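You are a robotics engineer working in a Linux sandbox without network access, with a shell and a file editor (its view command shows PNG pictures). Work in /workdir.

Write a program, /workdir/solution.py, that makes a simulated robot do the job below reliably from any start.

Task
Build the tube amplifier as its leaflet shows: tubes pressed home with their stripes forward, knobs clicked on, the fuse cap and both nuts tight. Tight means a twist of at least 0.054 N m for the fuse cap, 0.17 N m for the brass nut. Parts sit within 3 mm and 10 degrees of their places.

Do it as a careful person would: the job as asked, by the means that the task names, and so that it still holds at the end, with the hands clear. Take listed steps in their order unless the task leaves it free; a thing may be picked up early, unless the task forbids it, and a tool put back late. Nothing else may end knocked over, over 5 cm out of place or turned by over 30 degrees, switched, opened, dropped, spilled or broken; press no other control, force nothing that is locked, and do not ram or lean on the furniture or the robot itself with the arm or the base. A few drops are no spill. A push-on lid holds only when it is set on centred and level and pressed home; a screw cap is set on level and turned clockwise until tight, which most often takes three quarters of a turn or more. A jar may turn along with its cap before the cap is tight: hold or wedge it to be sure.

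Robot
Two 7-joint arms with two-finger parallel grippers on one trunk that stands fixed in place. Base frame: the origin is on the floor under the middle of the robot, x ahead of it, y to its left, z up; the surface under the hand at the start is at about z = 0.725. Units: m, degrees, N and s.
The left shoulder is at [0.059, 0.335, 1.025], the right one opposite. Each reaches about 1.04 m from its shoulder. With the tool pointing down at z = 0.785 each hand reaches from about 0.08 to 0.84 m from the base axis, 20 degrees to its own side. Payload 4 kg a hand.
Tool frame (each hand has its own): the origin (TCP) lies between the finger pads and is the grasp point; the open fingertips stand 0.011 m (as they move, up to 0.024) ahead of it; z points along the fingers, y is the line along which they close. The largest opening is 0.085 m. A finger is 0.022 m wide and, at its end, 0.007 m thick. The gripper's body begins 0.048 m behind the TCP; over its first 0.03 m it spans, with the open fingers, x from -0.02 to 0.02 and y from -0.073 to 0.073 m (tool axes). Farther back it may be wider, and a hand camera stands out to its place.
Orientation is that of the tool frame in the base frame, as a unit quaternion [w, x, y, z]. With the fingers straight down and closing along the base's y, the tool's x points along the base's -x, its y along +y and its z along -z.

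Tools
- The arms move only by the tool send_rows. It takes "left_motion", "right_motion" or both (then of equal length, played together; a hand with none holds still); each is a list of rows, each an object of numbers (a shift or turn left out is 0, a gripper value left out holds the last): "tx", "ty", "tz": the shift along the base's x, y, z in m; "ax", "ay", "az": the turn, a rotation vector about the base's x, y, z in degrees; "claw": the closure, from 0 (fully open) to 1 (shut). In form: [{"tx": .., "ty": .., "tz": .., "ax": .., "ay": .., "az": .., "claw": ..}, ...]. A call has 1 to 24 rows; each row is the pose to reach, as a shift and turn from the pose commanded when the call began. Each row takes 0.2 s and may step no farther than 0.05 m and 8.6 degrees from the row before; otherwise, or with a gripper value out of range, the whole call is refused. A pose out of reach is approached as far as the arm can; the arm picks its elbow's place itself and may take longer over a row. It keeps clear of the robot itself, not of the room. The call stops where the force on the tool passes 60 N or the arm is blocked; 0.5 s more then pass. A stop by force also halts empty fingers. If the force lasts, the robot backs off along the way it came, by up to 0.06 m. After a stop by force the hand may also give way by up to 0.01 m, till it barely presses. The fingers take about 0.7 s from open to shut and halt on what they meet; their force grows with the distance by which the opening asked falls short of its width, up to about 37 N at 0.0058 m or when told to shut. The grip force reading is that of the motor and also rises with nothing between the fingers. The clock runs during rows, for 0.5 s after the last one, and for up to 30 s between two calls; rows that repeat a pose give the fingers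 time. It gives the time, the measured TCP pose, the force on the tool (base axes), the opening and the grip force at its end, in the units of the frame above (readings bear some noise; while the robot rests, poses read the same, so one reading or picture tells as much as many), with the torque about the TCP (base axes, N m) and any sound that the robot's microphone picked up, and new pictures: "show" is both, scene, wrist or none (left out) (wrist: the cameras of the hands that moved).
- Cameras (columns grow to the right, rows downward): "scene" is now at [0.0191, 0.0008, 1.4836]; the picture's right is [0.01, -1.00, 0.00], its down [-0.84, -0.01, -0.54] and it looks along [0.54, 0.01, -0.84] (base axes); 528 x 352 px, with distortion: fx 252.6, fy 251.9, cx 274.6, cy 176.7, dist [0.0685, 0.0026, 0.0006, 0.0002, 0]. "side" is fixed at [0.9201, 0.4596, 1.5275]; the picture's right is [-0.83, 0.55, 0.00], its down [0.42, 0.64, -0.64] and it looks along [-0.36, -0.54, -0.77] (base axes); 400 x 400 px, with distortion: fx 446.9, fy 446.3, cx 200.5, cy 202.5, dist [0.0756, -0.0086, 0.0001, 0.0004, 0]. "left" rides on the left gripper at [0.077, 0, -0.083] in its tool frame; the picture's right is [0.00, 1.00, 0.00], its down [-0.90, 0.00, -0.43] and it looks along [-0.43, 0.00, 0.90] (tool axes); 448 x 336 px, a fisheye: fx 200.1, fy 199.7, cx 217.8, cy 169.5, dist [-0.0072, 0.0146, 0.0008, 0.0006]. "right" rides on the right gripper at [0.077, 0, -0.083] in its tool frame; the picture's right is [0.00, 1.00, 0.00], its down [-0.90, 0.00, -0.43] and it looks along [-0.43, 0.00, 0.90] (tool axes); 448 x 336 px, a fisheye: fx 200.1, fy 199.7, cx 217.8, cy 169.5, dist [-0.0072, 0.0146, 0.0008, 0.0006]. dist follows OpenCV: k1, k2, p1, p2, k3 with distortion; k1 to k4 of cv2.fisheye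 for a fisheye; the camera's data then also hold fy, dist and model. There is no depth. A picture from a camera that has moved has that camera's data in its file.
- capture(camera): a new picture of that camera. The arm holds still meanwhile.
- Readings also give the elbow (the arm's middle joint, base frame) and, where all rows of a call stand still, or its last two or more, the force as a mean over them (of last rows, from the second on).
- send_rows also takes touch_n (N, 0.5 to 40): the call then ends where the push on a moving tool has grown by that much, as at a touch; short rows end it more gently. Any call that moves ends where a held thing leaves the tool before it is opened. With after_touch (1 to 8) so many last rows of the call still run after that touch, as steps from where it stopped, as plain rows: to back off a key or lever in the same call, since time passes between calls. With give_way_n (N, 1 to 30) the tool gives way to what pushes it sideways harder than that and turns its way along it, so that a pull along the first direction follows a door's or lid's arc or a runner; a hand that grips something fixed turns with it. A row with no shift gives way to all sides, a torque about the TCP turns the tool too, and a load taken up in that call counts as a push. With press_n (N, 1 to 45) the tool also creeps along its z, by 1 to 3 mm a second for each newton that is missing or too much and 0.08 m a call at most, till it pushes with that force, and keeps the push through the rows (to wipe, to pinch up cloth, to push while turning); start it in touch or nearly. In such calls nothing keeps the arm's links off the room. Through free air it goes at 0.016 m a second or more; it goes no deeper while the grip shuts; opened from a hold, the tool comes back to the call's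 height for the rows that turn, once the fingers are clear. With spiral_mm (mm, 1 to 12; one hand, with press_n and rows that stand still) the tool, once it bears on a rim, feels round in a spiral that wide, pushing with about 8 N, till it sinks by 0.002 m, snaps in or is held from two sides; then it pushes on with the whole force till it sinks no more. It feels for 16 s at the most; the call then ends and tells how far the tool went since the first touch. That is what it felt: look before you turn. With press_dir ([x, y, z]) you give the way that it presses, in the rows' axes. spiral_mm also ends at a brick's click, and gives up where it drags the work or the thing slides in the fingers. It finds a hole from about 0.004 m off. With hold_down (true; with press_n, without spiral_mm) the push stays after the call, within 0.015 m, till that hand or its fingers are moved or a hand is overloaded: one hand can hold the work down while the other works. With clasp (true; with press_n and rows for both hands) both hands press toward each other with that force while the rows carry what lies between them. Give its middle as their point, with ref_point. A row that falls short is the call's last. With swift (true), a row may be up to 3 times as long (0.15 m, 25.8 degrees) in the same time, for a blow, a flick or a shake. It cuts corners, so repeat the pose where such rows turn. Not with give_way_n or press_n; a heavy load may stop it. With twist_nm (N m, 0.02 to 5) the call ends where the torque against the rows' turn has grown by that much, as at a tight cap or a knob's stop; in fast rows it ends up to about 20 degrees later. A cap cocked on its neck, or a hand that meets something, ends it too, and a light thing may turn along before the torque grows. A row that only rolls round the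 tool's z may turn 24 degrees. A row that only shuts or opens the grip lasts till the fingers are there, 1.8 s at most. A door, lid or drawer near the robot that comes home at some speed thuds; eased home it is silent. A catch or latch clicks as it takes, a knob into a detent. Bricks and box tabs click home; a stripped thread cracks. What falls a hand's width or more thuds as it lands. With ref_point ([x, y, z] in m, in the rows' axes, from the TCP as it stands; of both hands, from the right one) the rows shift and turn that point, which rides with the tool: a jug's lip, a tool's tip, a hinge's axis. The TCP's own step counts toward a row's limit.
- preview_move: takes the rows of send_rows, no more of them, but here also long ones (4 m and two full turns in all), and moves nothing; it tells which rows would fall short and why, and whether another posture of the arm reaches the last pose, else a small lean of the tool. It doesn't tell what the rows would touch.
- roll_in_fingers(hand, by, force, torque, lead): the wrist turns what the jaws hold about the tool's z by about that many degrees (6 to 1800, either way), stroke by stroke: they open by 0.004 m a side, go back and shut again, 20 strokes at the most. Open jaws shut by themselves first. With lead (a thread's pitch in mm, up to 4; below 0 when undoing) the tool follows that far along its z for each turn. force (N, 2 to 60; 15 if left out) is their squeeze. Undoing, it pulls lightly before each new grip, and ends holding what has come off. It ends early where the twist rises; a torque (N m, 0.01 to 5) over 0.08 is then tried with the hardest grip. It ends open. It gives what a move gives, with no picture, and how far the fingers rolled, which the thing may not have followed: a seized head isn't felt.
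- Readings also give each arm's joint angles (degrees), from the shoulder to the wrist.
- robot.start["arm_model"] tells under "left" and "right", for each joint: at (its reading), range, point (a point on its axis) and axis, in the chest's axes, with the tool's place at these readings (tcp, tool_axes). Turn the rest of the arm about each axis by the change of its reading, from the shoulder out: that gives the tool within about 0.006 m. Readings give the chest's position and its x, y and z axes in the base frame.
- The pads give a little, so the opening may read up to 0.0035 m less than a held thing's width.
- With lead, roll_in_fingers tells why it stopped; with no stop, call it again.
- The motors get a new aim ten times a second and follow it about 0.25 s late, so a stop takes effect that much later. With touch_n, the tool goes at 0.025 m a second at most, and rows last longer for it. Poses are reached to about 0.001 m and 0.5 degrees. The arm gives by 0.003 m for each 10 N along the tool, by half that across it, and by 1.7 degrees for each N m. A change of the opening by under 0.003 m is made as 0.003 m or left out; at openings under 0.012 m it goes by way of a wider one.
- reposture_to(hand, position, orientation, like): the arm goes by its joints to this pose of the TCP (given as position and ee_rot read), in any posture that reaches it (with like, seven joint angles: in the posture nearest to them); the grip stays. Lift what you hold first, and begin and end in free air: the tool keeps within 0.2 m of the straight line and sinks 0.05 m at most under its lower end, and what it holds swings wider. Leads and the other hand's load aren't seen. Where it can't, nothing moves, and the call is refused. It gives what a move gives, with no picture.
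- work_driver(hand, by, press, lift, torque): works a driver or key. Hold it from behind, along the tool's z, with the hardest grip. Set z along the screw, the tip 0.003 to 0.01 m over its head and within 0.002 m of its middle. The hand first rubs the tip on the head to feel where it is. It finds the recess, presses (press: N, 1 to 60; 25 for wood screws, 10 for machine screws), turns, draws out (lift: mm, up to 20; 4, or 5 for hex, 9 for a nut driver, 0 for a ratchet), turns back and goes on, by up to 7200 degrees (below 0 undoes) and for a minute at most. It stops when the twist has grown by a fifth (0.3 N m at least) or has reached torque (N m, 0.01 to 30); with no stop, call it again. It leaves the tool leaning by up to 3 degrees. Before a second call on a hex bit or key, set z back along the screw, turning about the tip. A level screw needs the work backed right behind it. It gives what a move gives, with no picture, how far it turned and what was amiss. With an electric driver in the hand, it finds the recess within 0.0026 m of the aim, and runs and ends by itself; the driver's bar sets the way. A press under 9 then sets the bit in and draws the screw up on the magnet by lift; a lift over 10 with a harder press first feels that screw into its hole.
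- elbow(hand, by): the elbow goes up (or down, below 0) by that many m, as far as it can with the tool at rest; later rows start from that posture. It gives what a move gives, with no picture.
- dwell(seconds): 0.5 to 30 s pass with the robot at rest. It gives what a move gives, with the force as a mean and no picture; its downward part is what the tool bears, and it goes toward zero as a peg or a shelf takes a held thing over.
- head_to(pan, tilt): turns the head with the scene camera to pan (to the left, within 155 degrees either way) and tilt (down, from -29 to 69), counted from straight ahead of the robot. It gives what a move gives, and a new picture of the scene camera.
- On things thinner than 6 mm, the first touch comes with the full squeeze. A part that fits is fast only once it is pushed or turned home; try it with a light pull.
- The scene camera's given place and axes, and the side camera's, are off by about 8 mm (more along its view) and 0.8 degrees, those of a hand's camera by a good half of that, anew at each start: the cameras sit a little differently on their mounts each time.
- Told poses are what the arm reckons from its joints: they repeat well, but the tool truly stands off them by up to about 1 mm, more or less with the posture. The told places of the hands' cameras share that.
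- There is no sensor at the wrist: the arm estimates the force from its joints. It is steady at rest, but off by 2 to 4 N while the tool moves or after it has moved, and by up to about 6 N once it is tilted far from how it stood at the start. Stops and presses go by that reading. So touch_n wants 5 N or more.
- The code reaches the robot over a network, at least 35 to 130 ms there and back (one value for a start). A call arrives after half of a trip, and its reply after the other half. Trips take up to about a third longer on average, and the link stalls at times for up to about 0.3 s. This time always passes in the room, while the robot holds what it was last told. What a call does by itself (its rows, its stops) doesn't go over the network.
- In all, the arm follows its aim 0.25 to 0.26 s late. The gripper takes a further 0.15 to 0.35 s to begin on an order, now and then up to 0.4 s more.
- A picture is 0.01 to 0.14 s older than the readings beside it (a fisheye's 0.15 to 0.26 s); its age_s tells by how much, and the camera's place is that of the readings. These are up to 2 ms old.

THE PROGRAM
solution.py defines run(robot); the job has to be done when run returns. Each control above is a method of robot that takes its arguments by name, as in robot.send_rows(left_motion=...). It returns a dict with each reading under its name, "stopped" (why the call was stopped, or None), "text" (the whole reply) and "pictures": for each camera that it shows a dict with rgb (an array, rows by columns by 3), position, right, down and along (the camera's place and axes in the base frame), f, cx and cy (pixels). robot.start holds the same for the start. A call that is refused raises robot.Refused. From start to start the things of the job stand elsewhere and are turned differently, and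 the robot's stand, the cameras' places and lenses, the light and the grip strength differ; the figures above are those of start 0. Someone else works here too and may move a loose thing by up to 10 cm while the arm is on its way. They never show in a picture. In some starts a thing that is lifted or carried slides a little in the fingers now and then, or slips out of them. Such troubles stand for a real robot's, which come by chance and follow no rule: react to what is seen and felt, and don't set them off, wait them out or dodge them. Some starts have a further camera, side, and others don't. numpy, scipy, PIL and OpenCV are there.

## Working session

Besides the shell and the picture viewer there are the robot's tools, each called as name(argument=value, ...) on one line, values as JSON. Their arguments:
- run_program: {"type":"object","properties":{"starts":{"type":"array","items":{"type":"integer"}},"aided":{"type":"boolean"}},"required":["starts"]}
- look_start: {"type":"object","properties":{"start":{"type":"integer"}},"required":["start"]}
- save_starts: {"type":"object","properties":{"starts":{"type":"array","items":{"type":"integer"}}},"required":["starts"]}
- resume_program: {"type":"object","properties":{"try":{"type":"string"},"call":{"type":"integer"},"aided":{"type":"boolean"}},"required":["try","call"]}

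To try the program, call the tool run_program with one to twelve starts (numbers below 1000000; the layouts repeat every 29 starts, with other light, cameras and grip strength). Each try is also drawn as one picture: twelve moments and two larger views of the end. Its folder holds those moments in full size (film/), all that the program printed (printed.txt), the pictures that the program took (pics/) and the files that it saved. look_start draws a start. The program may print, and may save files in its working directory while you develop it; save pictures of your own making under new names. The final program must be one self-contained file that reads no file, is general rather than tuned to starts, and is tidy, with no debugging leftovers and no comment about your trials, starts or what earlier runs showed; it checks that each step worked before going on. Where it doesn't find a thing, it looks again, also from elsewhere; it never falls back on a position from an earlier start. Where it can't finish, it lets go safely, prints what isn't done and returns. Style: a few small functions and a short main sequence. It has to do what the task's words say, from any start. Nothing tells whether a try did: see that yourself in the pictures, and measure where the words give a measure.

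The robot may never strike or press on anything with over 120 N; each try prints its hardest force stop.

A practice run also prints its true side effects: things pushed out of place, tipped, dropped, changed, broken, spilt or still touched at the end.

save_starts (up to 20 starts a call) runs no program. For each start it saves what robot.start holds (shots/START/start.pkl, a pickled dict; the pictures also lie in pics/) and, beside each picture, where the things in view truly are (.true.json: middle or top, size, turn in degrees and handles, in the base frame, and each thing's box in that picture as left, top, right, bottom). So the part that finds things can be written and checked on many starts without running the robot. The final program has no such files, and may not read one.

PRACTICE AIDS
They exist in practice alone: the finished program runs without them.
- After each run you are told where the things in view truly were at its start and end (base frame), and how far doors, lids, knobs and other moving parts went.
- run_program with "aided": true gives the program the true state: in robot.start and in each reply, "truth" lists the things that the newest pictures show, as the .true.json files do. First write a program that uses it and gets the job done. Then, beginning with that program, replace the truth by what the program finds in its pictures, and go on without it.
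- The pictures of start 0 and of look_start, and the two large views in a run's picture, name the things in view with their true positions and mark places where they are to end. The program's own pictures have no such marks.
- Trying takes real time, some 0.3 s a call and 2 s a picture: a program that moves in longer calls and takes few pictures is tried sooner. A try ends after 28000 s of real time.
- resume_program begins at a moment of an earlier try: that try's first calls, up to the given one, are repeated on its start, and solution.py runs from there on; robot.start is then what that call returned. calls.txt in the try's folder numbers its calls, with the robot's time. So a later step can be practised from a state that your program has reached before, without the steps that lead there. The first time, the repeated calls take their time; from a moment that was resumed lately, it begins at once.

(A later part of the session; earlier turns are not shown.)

```bash
cd /workdir; ls; wc -l src/*.py
```

```text
ba0.pkl
cal.pkl
cal.py
dev.py
fake.py
fits.pkl
m1.py
m10.py
m11.py
m12.py
m13.py
m14.py
m15.py
m16.py
m17.py
m18.py
m19.py
m2.py
m20.py
m21.py
m22.py
m23.py
m24.py
m3.py
m4.py
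m5.py
m6.py
m7.py
m8.py
m9.py
mont.py
mosaic.pkl
pics
r21.pkl
rays.txt
runs
shots
solution.py
src
start0
tones.pkl
truth.py
up.py
v
    69 src/a_core.py
    48 src/b_view.py
   165 src/c_arm.py
   130 src/d_chassis.py
   149 src/e_space.py
   348 src/f_parts.py
   245 src/g_cell.py
   211 src/h_hold.py
   196 src/i_handle.py
   215 src/j_build.py
    53 src/x_collect.py
    41 src/x_e2.py
    29 src/x_explore.py
    99 src/x_mech.py
    74 src/y_helpers.py
  2072 total
```

```bash
cd /workdir; cat src/a_core.py src/b_view.py src/c_arm.py
```

```text
from copy import copy
from functools import cache
from itertools import product

import cv2
import numpy as np
from scipy import ndimage
from scipy.spatial.transform import Rotation

X, Y, UP = np.eye(3)


def unit(v):
    v = np.asarray(v, float)
    return v / (np.linalg.norm(v, axis=-1, keepdims=True) + 1e-12)


def cross(a, b):
    return np.array([a[1] * b[2] - a[2] * b[1], a[2] * b[0] - a[0] * b[2], a[0] * b[1] - a[1] * b[0]])


def rotmat(w):
    return cv2.Rodrigues(np.asarray(w, float))[0]


def rotvec(R):
    return Rotation.from_matrix(R).as_rotvec()


def turn(axis, degrees):
    return rotmat(unit(axis) * np.radians(degrees))


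def angle_between(a, b):
    return np.degrees(np.arccos(np.clip(unit(a) @ unit(b), -1, 1)))


def angle_about(axis, a, b):
    """The turn about the axis that takes a to b, in degrees."""
    return np.degrees(np.arctan2(cross(a, b) @ axis, a @ b - (a @ axis) * (b @ axis)))


def wrap(degrees):
    return (degrees + 180) % 360 - 180


def heading(degrees):
    return np.array([np.cos(np.radians(degrees)), np.sin(np.radians(degrees)), 0.0])


def frame(z, x):
    """Axes (as columns) with the given z and an x as near to the given one as can be."""
    z = unit(z)
    x = unit(x - z * (x @ z))
    return np.c_[x, cross(z, x), z]


def down(azimuth, tilt=0.0):
    """Tool axes with the fingers down and the camera towards the azimuth; a tilt raises the camera."""
    return frame(-UP, heading(azimuth)) @ turn(Y, tilt)


def inverse(at, axes):
    return -axes.T @ at, axes.T


def apart(a, b):
    """The level distance of two points."""
    return np.hypot(a[0] - b[0], a[1] - b[1])


class View:
    """A picture and its camera. mount (turn, shift in the camera's axes) corrects the told pose."""

    def __init__(self, picture, mount):
        self.rgb = picture['rgb'].astype(np.float32)
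        self.told_at = np.array(picture['position'], float)
        self.told_axes = frame(picture['along'], np.array(picture['right'], float))
        self.focal = np.array([picture['f'], picture['fy']])
        self.centre = np.array([picture['cx'], picture['cy']])
        self.dist = np.array(picture['dist'], float)
        self.fisheye = picture['model'] == 'fisheye'
        self.mount = mount

    def pose(self, mount=None):
        mount = self.mount if mount is None else mount
        return self.told_at + self.told_axes @ mount[3:], self.told_axes @ rotmat(mount[:3])

    def moved(self, pose):
        view = copy(self)
        view.told_at, view.told_axes = pose[0] + pose[1] @ self.told_at, pose[1] @ self.told_axes
        return view

    def project(self, points, mount=None):
        at, axes, k, focal, centre = (v.astype(points.dtype) for v in (*self.pose(mount), self.dist, self.focal, self.centre))
        c = (points - at) @ axes
        if self.fisheye:
            radius = np.hypot(c[..., 0], c[..., 1]) + 1e-9
            angle = np.arctan2(radius, c[..., 2])
            s = angle * angle
            scale = angle * (1 + s * (k[0] + s * (k[1] + s * (k[2] + s * k[3])))) / radius
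        else:
            depth = np.maximum(c[..., 2], 1e-3)
            s = (c[..., 0] ** 2 + c[..., 1] ** 2) / depth ** 2
            scale = (1 + s * (k[0] + s * k[1])) / depth
        return c[..., :2] * scale[..., None] * focal + centre

    def sample(self, points, image=None):
        """The picture's colours at a grid of points."""
        uv = self.project(points).astype(np.float32)
        return cv2.remap(self.rgb if image is None else image, uv[..., 0], uv[..., 1], cv2.INTER_LINEAR)

    def shows(self, points):
        """Whether points lie well inside the picture."""
        uv = self.project(points)
        inside = (uv > 4).all(-1) & (uv < np.array(self.rgb.shape[1::-1]) - 5).all(-1)
        return inside & ((np.linalg.norm(uv - self.centre, axis=-1) < 205) | (not self.fisheye))


UPPER_ARM, FOREARM, HAND = 0.4208, 0.3143, 0.3095
CAMERA_AT, CAMERA_ALONG = np.array([0.0778, 0, -0.0825]), unit([-0.431, 0, 0.902])
MAX_OPENING = 0.085


class Trouble(Exception):
    """A step did not work."""


def tip_ahead(opening):
    """How far the fingertips stand ahead of the TCP."""
    return np.sqrt(0.0572 ** 2 - (opening / 2 - 0.0052) ** 2) - 0.0327


class Arm:
    """One arm with its gripper and camera. aim is the pose last commanded, hold the part in its fingers."""

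    def __init__(self, cell, name):
        self.cell, self.robot, self.name = cell, cell.robot, name
        self.side = 1 if name == 'left' else -1
        self.shoulder = np.array([0.059, 0.335 * self.side, 1.025])
        self.model = self.robot.start['arm_model'][name]
        self.mount, self.white, self.hold = np.zeros(6), None, None
        self.aim = self.at, self.axes

    @property
    def other(self):
        return self.cell.arms[self.side > 0]

    def reading(self, key):
        return np.array(self.cell.reply[f'{self.name}_{key}'], float)

    @property
    def at(self):
        return self.reading('position')

    @property
    def axes(self):
        return Rotation.from_quat(np.roll(self.reading('ee_rot'), -1)).as_matrix()

    @property
    def opening(self):
        return float(self.reading('width'))

    def forward(self, joints):
        """The tool's pose at these joint angles, and each joint's point and axis."""
        R, shift, pivots, axes = np.eye(3), np.array(self.robot.start['chest position']), [], []
        for point, axis, angle in zip(self.model['point'], self.model['axis'], joints - self.model['at']):
            pivots.append(R @ point + shift)
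            axes.append(R @ axis)
            R = R @ rotmat(np.multiply(axis, np.radians(angle)))
            shift = pivots[-1] - R @ point
        x, _, z = np.array(self.model['tool_axes'])
        return R @ self.model['tcp'] + shift, R @ frame(z, x), np.array(pivots), np.array(axes)

    def elbow_drift(self, joints):
        """How far the elbow stands to the side of its highest place."""
        pivots = self.forward(joints)[2]
        return abs((pivots[3] - self.shoulder) @ unit(cross(UP, pivots[5] - self.shoulder)))

    def rows_before_drift(self, poses):
        """Through how many of the poses the joints, moving as little as they can, keep the elbow high."""
        joints = self.reading('joint angles')
        for count, (at, axes) in enumerate(poses):
            for _ in range(3):
                tool_at, tool_axes, pivots, hinges = self.forward(joints)
                error = np.r_[at - tool_at, 0.3 * cv2.Rodrigues(axes @ tool_axes.T)[0].ravel()]
                J = np.r_[np.cross(hinges, tool_at - pivots).T, 0.3 * hinges.T]
                joints = joints + np.degrees(J.T @ np.linalg.solve(J @ J.T + 2e-4 * np.eye(6), error))
            if self.elbow_drift(joints) > 0.11 or pivots[3, 1] < self.cell.wall + 0.11:
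                return count
        return len(poses)

    def joints_for(self, at, axes):
        """Joint angles with the elbow up, and the distance from shoulder to wrist."""
        reach = at - HAND * axes[:, 2] - self.shoulder
        span = np.linalg.norm(reach)
        across = unit([-reach[1], reach[0], 0])
        fold = np.arccos(np.clip((span ** 2 - UPPER_ARM ** 2 - FOREARM ** 2) / (2 * UPPER_ARM * FOREARM), -1, 1))
        lean = np.arccos(reach[2] / span) - np.arctan2(FOREARM * np.sin(fold), UPPER_ARM + FOREARM * np.cos(fold))
        forearm = rotmat(across * (lean + fold))[:, 2]
        hinge = unit(cross(forearm, axes[:, 2]))
        return np.array([-self.side * np.degrees(np.arctan2(reach[1], reach[0])), np.degrees(lean), 0, np.degrees(fold),
                         self.side * angle_about(forearm, across, hinge), angle_between(forearm, axes[:, 2]),
                         self.side * angle_about(axes[:, 2], hinge, -axes[:, 1])]), span

    def strain(self, at, axes):
        """0 for an easy pose, growing towards the arm's limits, and infinite beyond them."""
        joints, span = self.joints_for(at, axes)
        wrist = at - HAND * axes[:, 2]
        used = np.array([(span - 0.67) / 0.058, (joints[3] - 120) / 20, (abs(joints[4]) - 120) / 40,
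                         (joints[5] - 100) / 13, (30 - joints[5]) / 20, (abs(joints[6]) - 125) / 40,
                         (self.cell.wall + 0.14 - wrist[1]) / 0.05, (-0.12 - self.side * wrist[1]) / 0.18])
        return np.inf if used.max() > 1 else float(np.sum(np.maximum(used, 0) ** 2))

    def send(self, poses, **options):
        """Play poses (at, axes) as rows; tell why the call stopped, if it did."""
        claw = {'claw': options.pop('claw')} if 'claw' in options else {}
        at, axes = self.aim
        rows = [dict(zip(('tx', 'ty', 'tz', 'ax', 'ay', 'az'),
                         map(float, np.r_[p - at, np.degrees(rotvec(R @ axes.T))])), **claw) for p, R in poses]
        reply = self.cell.reply = self.robot.send_rows(**{self.name + '_motion': rows}, **options)
        self.cell.snaps += 'snap' in (reply.get('heard') or '')
        self.aim = (self.at, self.axes) if reply['stopped'] or 'press_n' in options else poses[-1]
        if self.hold and self.opening < 0.6 * self.hold.width:
            raise Trouble(f'the {self.hold.kind.name} slipped out of the fingers')
        return reply['stopped']

    def path(self, start, goal, step=0.045, turn_step=8.2):
        """Poses along a straight line; the wrist rolls the way that keeps it within its range."""
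        (at0, axes0), (at, axes) = start, goal
        lean = unit(cross(axes0[:, 2], axes[:, 2])) * np.radians(angle_between(axes0[:, 2], axes[:, 2]))
        spin = angle_about(axes[:, 2], rotmat(lean) @ axes0[:, 0], axes[:, 0])

        def pose(s):
            return at0 + s * (at - at0), rotmat(s * lean) @ axes0 @ turn(UP, s * spin)

        if abs(spin) > 20:
            rolls = [self.side * self.joints_for(*pose(s))[0][6] for s in np.linspace(0, 1, 7)]
            spin += rolls[-1] - np.unwrap(rolls, period=360)[-1]
        turned = np.hypot(np.degrees(np.linalg.norm(lean)), spin)
        count = int(np.ceil(max(np.linalg.norm(at - at0) / step, turned / turn_step, 1)))
        return [pose((i + 1) / count) for i in range(count)]

    def play(self, poses, chunk=21, **options):
        for first in range(0, len(poses), chunk):
            stopped = self.send(poses[first:first + chunk], **options)
            if stopped:
                return stopped

    def line(self, at, axes=None, step=0.045, **options):
        return self.play(self.path(self.aim, (at, self.aim[1] if axes is None else axes), step), **options)

    def glide(self, stations):
        """Go through free air by way of the stations, and raise the elbow whenever it is about to drift aside."""
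        poses = [pose for leg in zip([self.aim] + stations, stations) for pose in self.path(*leg)]
        while poses:
            count = self.rows_before_drift(poses[:21])
            if count < len(poses[:21]) and self.elbow_drift(self.reading('joint angles')) > 0.07:
                self.cell.reply = self.robot.elbow(hand=self.name, by=0.3)
                count = self.rows_before_drift(poses[:21])
            stopped = self.send(poses[:max(count, 3)])
            if stopped:
                return stopped
            poses = poses[max(count, 3):]
        if np.linalg.norm(self.at - self.aim[0]) > 0.002:
            self.aim = self.at, self.aim[1]
            return self.line(*stations[-1])

    def set_opening(self, opening):
        self.send([self.aim], claw=float(np.clip(1 - opening / MAX_OPENING, 0, 1)))
        return self.opening

    def ease(self):
        """Take back the push that a press has left."""
        for _ in range(3):
            push = self.reading('contact_force')[2]
            if push > 4:
                self.line(self.aim[0] + UP * 0.0007 * push)
                self.aim = self.at, self.aim[1]

    def capture(self):
        return View(self.robot.capture(camera=self.name)['pictures'][self.name], self.mount)
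```

```bash
cd /workdir; cat src/d_chassis.py src/e_space.py
```

```text
# The chassis's frame: origin on its top plate amid the sockets, x to the right, y to the back.
TABLE_Z, MAT_Z, DECK_Z = 0.725, 0.735, 0.7708
DECK_X, DECK_FRONT, DECK_BACK = 0.1292, -0.0695, 0.0795
SOCKETS = [np.array([x, 0, 0.014]) for x in (-0.064, -0.022, 0.022, 0.064)]
SHAFTS = [np.array([x, -0.047, 0]) for x in (-0.060, 0, 0.060)]
STUDS = [np.array([x, 0, 0.051]) for x in (-0.117, 0.117)]
FUSE_HOLDER = np.array([0.075, 0.055, 0.022])
TRANSFORMER = np.array([-0.030, 0.055, 0.034])

PIN_HOLES = np.array([0.0088 * heading(a) for a in np.arange(22.5, 360, 45)])
DIAL_TICKS = np.array([0.0155 * heading(a) for a in np.arange(-45, 226, 27)])
SPOTS = ([(p, PIN_HOLES, 0.04) for p in SOCKETS] + [(p, DIAL_TICKS, 0.012) for p in SHAFTS]
         + [(np.array([p[0], -0.0218, 0]), np.zeros((1, 3)), 0.06) for p in SOCKETS])
EDGES = ([(np.array([s * DECK_X, y, -0.0006]), s * X) for s in (-1, 1) for y in np.r_[-0.06:-0.01:4j, 0.015:0.07:4j]]
         + [(np.array([x, DECK_FRONT, -0.001]), -Y) for x in (-0.12, -0.1, -0.08, -0.04, -0.02, 0.02, 0.04, 0.08, 0.1, 0.12)]
         + [(np.array([x, DECK_BACK, -0.0008]), Y) for x in np.r_[-0.12:-0.09:3j, 0.02:0.12:7j]])


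def plane_grid(at, axes, half_x, half_y, cell):
    """Points of a plane; rows run along its y, columns along its x."""
    xs, ys = (np.arange(-round(h / cell), round(h / cell) + 1) * cell for h in (half_x, half_y))
    return at + xs[None, :, None] * axes[:, 0] + ys[:, None, None] * axes[:, 1]


def match_pattern(image, grid, pattern, half, yaws):
    """The best place and yaw of pattern(x, y) in a picture of a level grid, and its score."""
    cell = grid[0, 1, 0] - grid[0, 0, 0]
    best = (-np.inf,)
    for yaw in yaws:
        local = plane_grid(np.zeros(3), turn(UP, -yaw), half, half, cell)
        template = pattern(local[..., 0], local[..., 1]).astype(np.float32)
        score = cv2.filter2D(image, -1, template / np.abs(template).sum(), borderType=cv2.BORDER_CONSTANT)
        if score.max() > best[0]:
            best = (score.max(), grid[np.unravel_index(score.argmax(), score.shape)], yaw)
    return best


def deck_pattern(x, y):
    """Light where the top plate is, dark just round it and at the transformer and the fuse holder."""
    outside = np.maximum(np.abs(x) - DECK_X, np.maximum(DECK_FRONT - y, y - DECK_BACK))
    dark = (((outside > 0) & (outside < 0.012)) | (np.hypot(x - FUSE_HOLDER[0], y - FUSE_HOLDER[1]) < 0.009)
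            | ((np.abs(x - TRANSFORMER[0]) < 0.034) & (np.abs(y - TRANSFORMER[1]) < 0.02)))
    light = (outside < 0) & ~dark & ((outside > -0.02) | (y > 0.025))
    return light / light.sum() - dark / dark.sum()


def search_chassis(view, near, reach, yaws, cell):
    grid = plane_grid(np.r_[near[:2], DECK_Z], np.eye(3), reach + 0.17, reach + 0.17, cell)
    blue = view.sample(grid)[..., 2]
    _, at, yaw = match_pattern(np.minimum(blue / np.percentile(blue, 93), 1), grid, deck_pattern, 0.17, yaws)
    return at, turn(UP, yaw)


def find_spot(view, at, axes, dots, least, reach):
    """The pixel where a group of dark dots best fits, near a point of the chassis."""
    cell, margin = 0.0003, np.abs(dots).max() + 0.004
    grid = plane_grid(at, axes, margin + reach, margin + reach, cell)
    patch = np.log(view.sample(grid)[..., 1] + 8)
    darkness = np.clip(cv2.GaussianBlur(patch, (0, 0), 7) - cv2.GaussianBlur(patch, (0, 0), 2), -3 * least, 5 * least)
    middle, n = len(grid) // 2, int(reach / cell)
    shifts = np.round(dots[:, :2] / cell).astype(int) + middle
    score = np.mean([darkness[v - n:v + n + 1, u - n:u + n + 1] for u, v in shifts], 0)
    v, u = np.unravel_index(score.argmax(), score.shape)
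    if score.max() > least and 0 < min(u, v) and max(u, v) < 2 * n:
        weight = np.maximum(score - 0.8 * score.max(), 0) * (np.hypot(*np.ogrid[-v:2 * n + 1 - v, -u:2 * n + 1 - u]) < 4)
        v, u = (np.array(ndimage.center_of_mass(weight)) - n) * cell
        return view.project(at + axes @ [u, v, 0])


def find_edge(view, at, outward, along, reach):
    """The pixel where the light top plate ends, and the edge's normal in the picture."""
    grid = plane_grid(at, np.c_[outward, along], reach + 0.002, 0.004, 0.0002)
    profile = ((view.sample(grid)[..., 2] / 255) ** 2.2).mean(0)
    drop = -ndimage.gaussian_filter1d(profile, 3, order=1)
    i = drop.argmax()
    if 9 < i < len(drop) - 10 and profile[i + 10] < 0.7 * profile[i - 10] and profile[i - 10] > 0.03:
        point = grid[len(grid) // 2, i]
        tangent = unit(view.project(point + 0.002 * along) - view.project(point))
        return view.project(point), np.array([-tangent[1], tangent[0]])


def chassis_marks(view, pose, reach, in_sight):
    """Rows (point of the chassis, its pixel, the direction in which that pixel is known), and how many could be had."""
    at, axes = pose
    spots, edges = ([mark for mark in marks if in_sight(view, at + axes @ mark[0])] for marks in (SPOTS, EDGES))
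    rows = []
    for point, dots, least in spots:
        pixel = find_spot(view, at + axes @ point, axes, dots, least, reach)
        if pixel is not None:
            rows += [np.r_[point, pixel, direction] for direction in np.eye(2) * (1.5 if len(dots) > 1 else 1)]
    for point, outward in edges:
        found = find_edge(view, at + axes @ point, axes @ outward, axes @ cross(UP, outward), reach)
        rows += [np.r_[point, found[0], 0.6 * found[1]]] if found else []
    return np.reshape(rows, (-1, 7)), 2 * len(spots) + len(edges)


def fit_chassis(views, marks, pose, spread, mounts=()):
    """The pose that fits the marks best, and how many of them agree. spread tells how far it may turn and shift.
    The cameras' mounts that are given are fitted in place, and each view may be a little off on its own."""
    scale = np.r_[spread, np.tile([0.01] * 3 + [0.004] * 3, len(mounts)), np.tile([0.0012] * 3 + [0.0004] * 3, len(views))]
    x = np.r_[np.zeros(6), np.ravel(mounts), np.zeros(6 * len(views))]

    def misses(view, rows, change):
        points = pose[0] + change[3:6] + rows[:, :3] @ (rotmat(change[:3]) @ pose[1]).T
        return np.sum((view.project(points, view.mount + change[6:]) - rows[:, 3:5]) * rows[:, 5:], 1)

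    for tolerance in (5, 3, 2, 1, 0.5, 0.4, 0.4):
        normal, agreeing = np.diag((0.3 / scale) ** 2), 0
        slope = normal @ x
        for number, (view, rows) in enumerate(zip(views, marks), 1 + len(mounts)):
            blocks = [0, number] + [i + 1 for i, mount in enumerate(mounts) if mount is view.mount]
            index = (6 * np.array(blocks)[:, None] + np.arange(6)).ravel()
            miss = misses(view, rows, x[index[:12]])
            J = np.array([misses(view, rows, x[index[:12]] + step) - miss for step in 1e-6 * np.eye(12)]) / 1e-6
            J = np.r_[J, J[6:]][:len(index)]
            weighted = J / (1 + (miss / tolerance) ** 2)
            normal[np.ix_(index, index)] += weighted @ J.T
            slope[index] += weighted @ miss
            agreeing += np.sum(np.abs(miss) < 1)
        x -= np.linalg.solve(normal, slope)
        for mount, fitted in zip(mounts, x[6:].reshape(-1, 6)):
            mount[:] = fitted
    return (pose[0] + x[3:6], rotmat(x[:3]) @ pose[1]), agreeing


def deck_colour(views, pose):
    points = pose[0] + np.array([[[x, y, 0] for x in (-0.1, -0.09, 0.09, 0.1) for y in (-0.05, -0.03, 0.03)]]) @ pose[1].T
    return np.median(np.concatenate([view.sample(points)[view.shows(points)] for view in views]), 0)


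class Solid:
    """A box, or a cylinder about its z, by its middle, axes and half sizes. A loose one may be nudged at need."""

    def __init__(self, at, axes, half, cylinder=False, loose=False):
        self.at, self.axes, self.half = np.asarray(at, float), axes, np.asarray(half, float)
        self.cylinder, self.loose = cylinder, loose

    def moved(self, pose):
        return Solid(pose[0] + pose[1] @ self.at, pose[1] @ self.axes, self.half, self.cylinder, self.loose)

    def distance(self, points):
        local = (points - self.at) @ self.axes
        if self.cylinder:
            beyond = np.stack([np.hypot(local[..., 0], local[..., 1]), np.abs(local[..., 2])], -1) - self.half[1:]
        else:
            beyond = np.abs(local) - self.half
        return np.linalg.norm(np.maximum(beyond, 0), axis=-1) + np.minimum(beyond.max(-1), 0)


def box(low, high):
    return Solid(np.add(low, high) / 2, np.eye(3), np.subtract(high, low) / 2)


def post(foot, radius, height):
    return Solid(np.asarray(foot) + UP * height / 2, np.eye(3), [radius, radius, abs(height) / 2], True)


def hand_balls(opening):
    """Balls (x, y, z, radius in the tool's frame) that fill the gripper, its camera and the wrist."""
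    y, tip = opening / 2, tip_ahead(opening)
    half = [(x, y + 0.0035, tip - back, 0.0042) for x in (-0.0078, 0, 0.0078) for back in (0.0035, 0.011, 0.019, 0.027)]
    half += [(x, y + out, tip - back, 0.009) for x in (-0.007, 0.007)
             for out, back in ((0.007, 0.038), (0.012, 0.048), (0.023, 0.049))]
    half += [(x, out, z, 0.012) for x in (-0.009, 0.009)
             for out, z in ((0.008, -0.060), (y / 2 + 0.018, tip - 0.062), (y / 2 + 0.040, tip - 0.066))]
    half += [(0, y / 4 + 0.047, -0.085, 0.017), (-0.05, 0.009, -0.074, 0.014), (-0.048, 0.008, -0.094, 0.015),
             (0.082, 0.013, -0.099, 0.02), (0.08, 0.032, -0.101, 0.018), (0.058, 0.02, -0.118, 0.024)]
    middle = [(0, 0, -0.094, 0.037), (0, 0, -0.12, 0.042), (0, 0, -0.16, 0.047), (0, 0, -0.21, 0.05),
              (0, 0, -0.26, 0.06), (0, 0, -HAND, 0.08)]
    return np.vstack([half, np.multiply(half, [1, -1, 1, 1]), middle])


def placed(balls, at, axes):
    return np.c_[at + balls[:, :3] @ axes.T, balls[:, 3]]


def hand_solids(arm):
    return [solid.moved((arm.at, arm.axes)) for solid in (
        box([-0.012, -arm.opening / 2 - 0.008, -0.02], [0.012, arm.opening / 2 + 0.008, 0.024]),
        box([-0.021, -0.073, -0.1], [0.021, 0.073, -0.015]), box([-0.064, -0.025, -0.11], [0, 0.025, -0.06]),
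        box([0, -0.05, -0.14], [0.102, 0.05, -0.079]), post([0, 0, -0.06], 0.05, -0.33))]


def carried_balls(arm):
    """Balls that fill the hand and what it holds."""
    balls = hand_balls(arm.opening)
    if arm.hold:
        size = arm.hold.kind.size
        radius, long = np.median(size) / 2, size.argmax()
        along = np.linspace(-1, 1, 9) * (size[long] / 2 - radius / 2)
        balls = np.r_[balls, np.c_[arm.hold.at + along[:, None] * arm.hold.axes[:, long], np.full(9, radius)]]
    return balls


def clearances(balls, poses, solids):
    """For each pose of the tool (rows) and each solid (columns), the least gap between the balls and the solid."""
    points = np.array([at + balls[:, :3] @ axes.T for at, axes in poses])
    low, high = points.min((0, 1)), points.max((0, 1))
    gaps = np.full((len(poses), len(solids)), 0.05)
    for i, solid in enumerate(solids):
        if np.linalg.norm(solid.at - np.clip(solid.at, low, high)) < np.linalg.norm(solid.half) + 0.1:
            gaps[:, i] = np.minimum(0.05, (solid.distance(points) - balls[:, 3]).min(1))
    return gaps


def chassis_solids():
    return ([box([-0.137, DECK_FRONT - 0.002, -0.035], [0.137, DECK_BACK, 0]),
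             box(TRANSFORMER - [0.034, 0.018, TRANSFORMER[2]], TRANSFORMER + [0.034, 0.018, 0]),
             post(FUSE_HOLDER, 0.007, -FUSE_HOLDER[2])]
            + [post(p, 0.018, -p[2]) for p in SOCKETS] + [post(p, 0.003, -p[2]) for p in STUDS]
            + [post(p, 0.003, 0.015) for p in SHAFTS])


# The mat's frame: origin under its middle on the floor, x away from the robot, y to the left.
GROUND = [box([-1, -1, 0.5], [1, 1, TABLE_Z]), box([-0.14, -0.27, TABLE_Z], [0.14, 0.27, MAT_Z])]
PLATE_RESTS = [box([0.06, y - 0.004, MAT_Z], [0.13, y + 0.004, 0.747]) for y in (-0.09, 0.09)]
RACK = box([-0.005, 0.150, MAT_Z], [0.130, 0.272, 0.751])
FUSE_STAND = post([0.105, -0.24, MAT_Z], 0.009, 0.012)
ROOM = [box([-1, -0.8, 0.5], [1, -0.58, 2]), box([0.24, -0.6, 1.15], [0.5, 0.6, 1.4]),
        Solid([0.26, 0, 0.845], turn(Y, 31), [0.025, 0.215, 0.16])]
CLUTTER = [box([-0.17, side * 0.45 - 0.17, 0.5], [0.45, side * 0.45 + 0.17, 0.785]) for side in (-1, 1)]


def raised(arm, pose, height):
    """The pose lifted to a height, and drawn towards the shoulder as far as the arm needs."""
    at, axes = pose
    at = np.r_[at[:2], max(at[2], height)]
    while at[2] > pose[0][2] and arm.joints_for(at, axes)[1] > 0.722:
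        at = at + 0.005 * unit((arm.shoulder - at) * [1, 1, 0])
    return at, axes


def travel(arm, at, axes, alone=True):
    """Go to a pose by the lowest way that clears everything known; alone, the other arm first gets out of the way."""
    if alone:
        park(arm.other)
    balls, solids = carried_balls(arm), arm.cell.in_the_way() + hand_solids(arm.other)
    start, goal = arm.aim, (at, axes)
    ends = clearances(balls, [start, goal], solids) - 0.002
    best = (-np.inf, None)
    for height in (0, 0.80, 0.83, 0.86, 0.89, 0.92, 0.95, 0.99, 1.03, 1.08):
        stations = [raised(arm, pose, height) for pose in (start, goal) if pose[0][2] < height - 0.01] + [goal]
        poses = [pose for leg in zip([start] + stations, stations) for pose in arm.path(*leg, 0.012, 8)]
        away = np.linalg.norm(np.array([p for p, _ in poses])[:, None] - [start[0], at], axis=2)
        spare = (clearances(balls, poses, solids) - np.minimum((ends + 0.2 * away[..., None]).min(1), 0.02)).min()
        if spare > best[0] + 0.001:
            best = (spare, stations)
        if spare >= 0:
            break
    if arm.glide(best[1]) or np.linalg.norm(arm.at - at) > 0.006:
        raise Trouble(f'the {arm.name} hand did not get to {at.round(3)}')


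def park(arm):
    place = np.array([0.34, 0.33 * arm.side, 0.99])
    if np.linalg.norm(arm.at - place) > 0.01:
        travel(arm, place, down(-60 * arm.side), alone=False)


def viewpoint(arm, target, distance, azimuth=None, slant=10.0, unlike=()):
    """A clear, easy pose whose camera shows the target from about this azimuth and slant, and not as the views unlike."""
    balls, solids, now = carried_balls(arm), arm.cell.in_the_way(), angle_about(UP, X, arm.aim[1][:, 0])
    wish = -UP if azimuth is None else -turn(cross(UP, heading(azimuth)), slant) @ UP
    choices = []
    for turned, lean, farther in product(range(0, 360, 15), (-28, -15, 0, 12, 25, 38, 50), (0, 0.03, 0.07, 0.13)):
        axes = down(turned, 25.5 - lean)
        along = axes @ CAMERA_ALONG
        cost = ((angle_between(along, wish) - slant * (azimuth is None)) / 12) ** 2 + (wrap(turned - now) / 150) ** 2
        cost += farther / 0.02 + sum(max(0, 32 - angle_between(along, target - view.told_at)) / 4 for view in unlike)
        choices.append((cost, target - axes @ CAMERA_AT - along * (distance + farther), axes))
    best = (np.inf, None)
    for cost, at, axes in sorted(choices, key=lambda choice: choice[0]):
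        if cost < best[0]:
            cost += 2 * arm.strain(at, axes)
            if cost < best[0] and clearances(balls, [(at, axes)], solids).min() > 0.015:
                best = (cost, (at, axes))
    return best[1]
```

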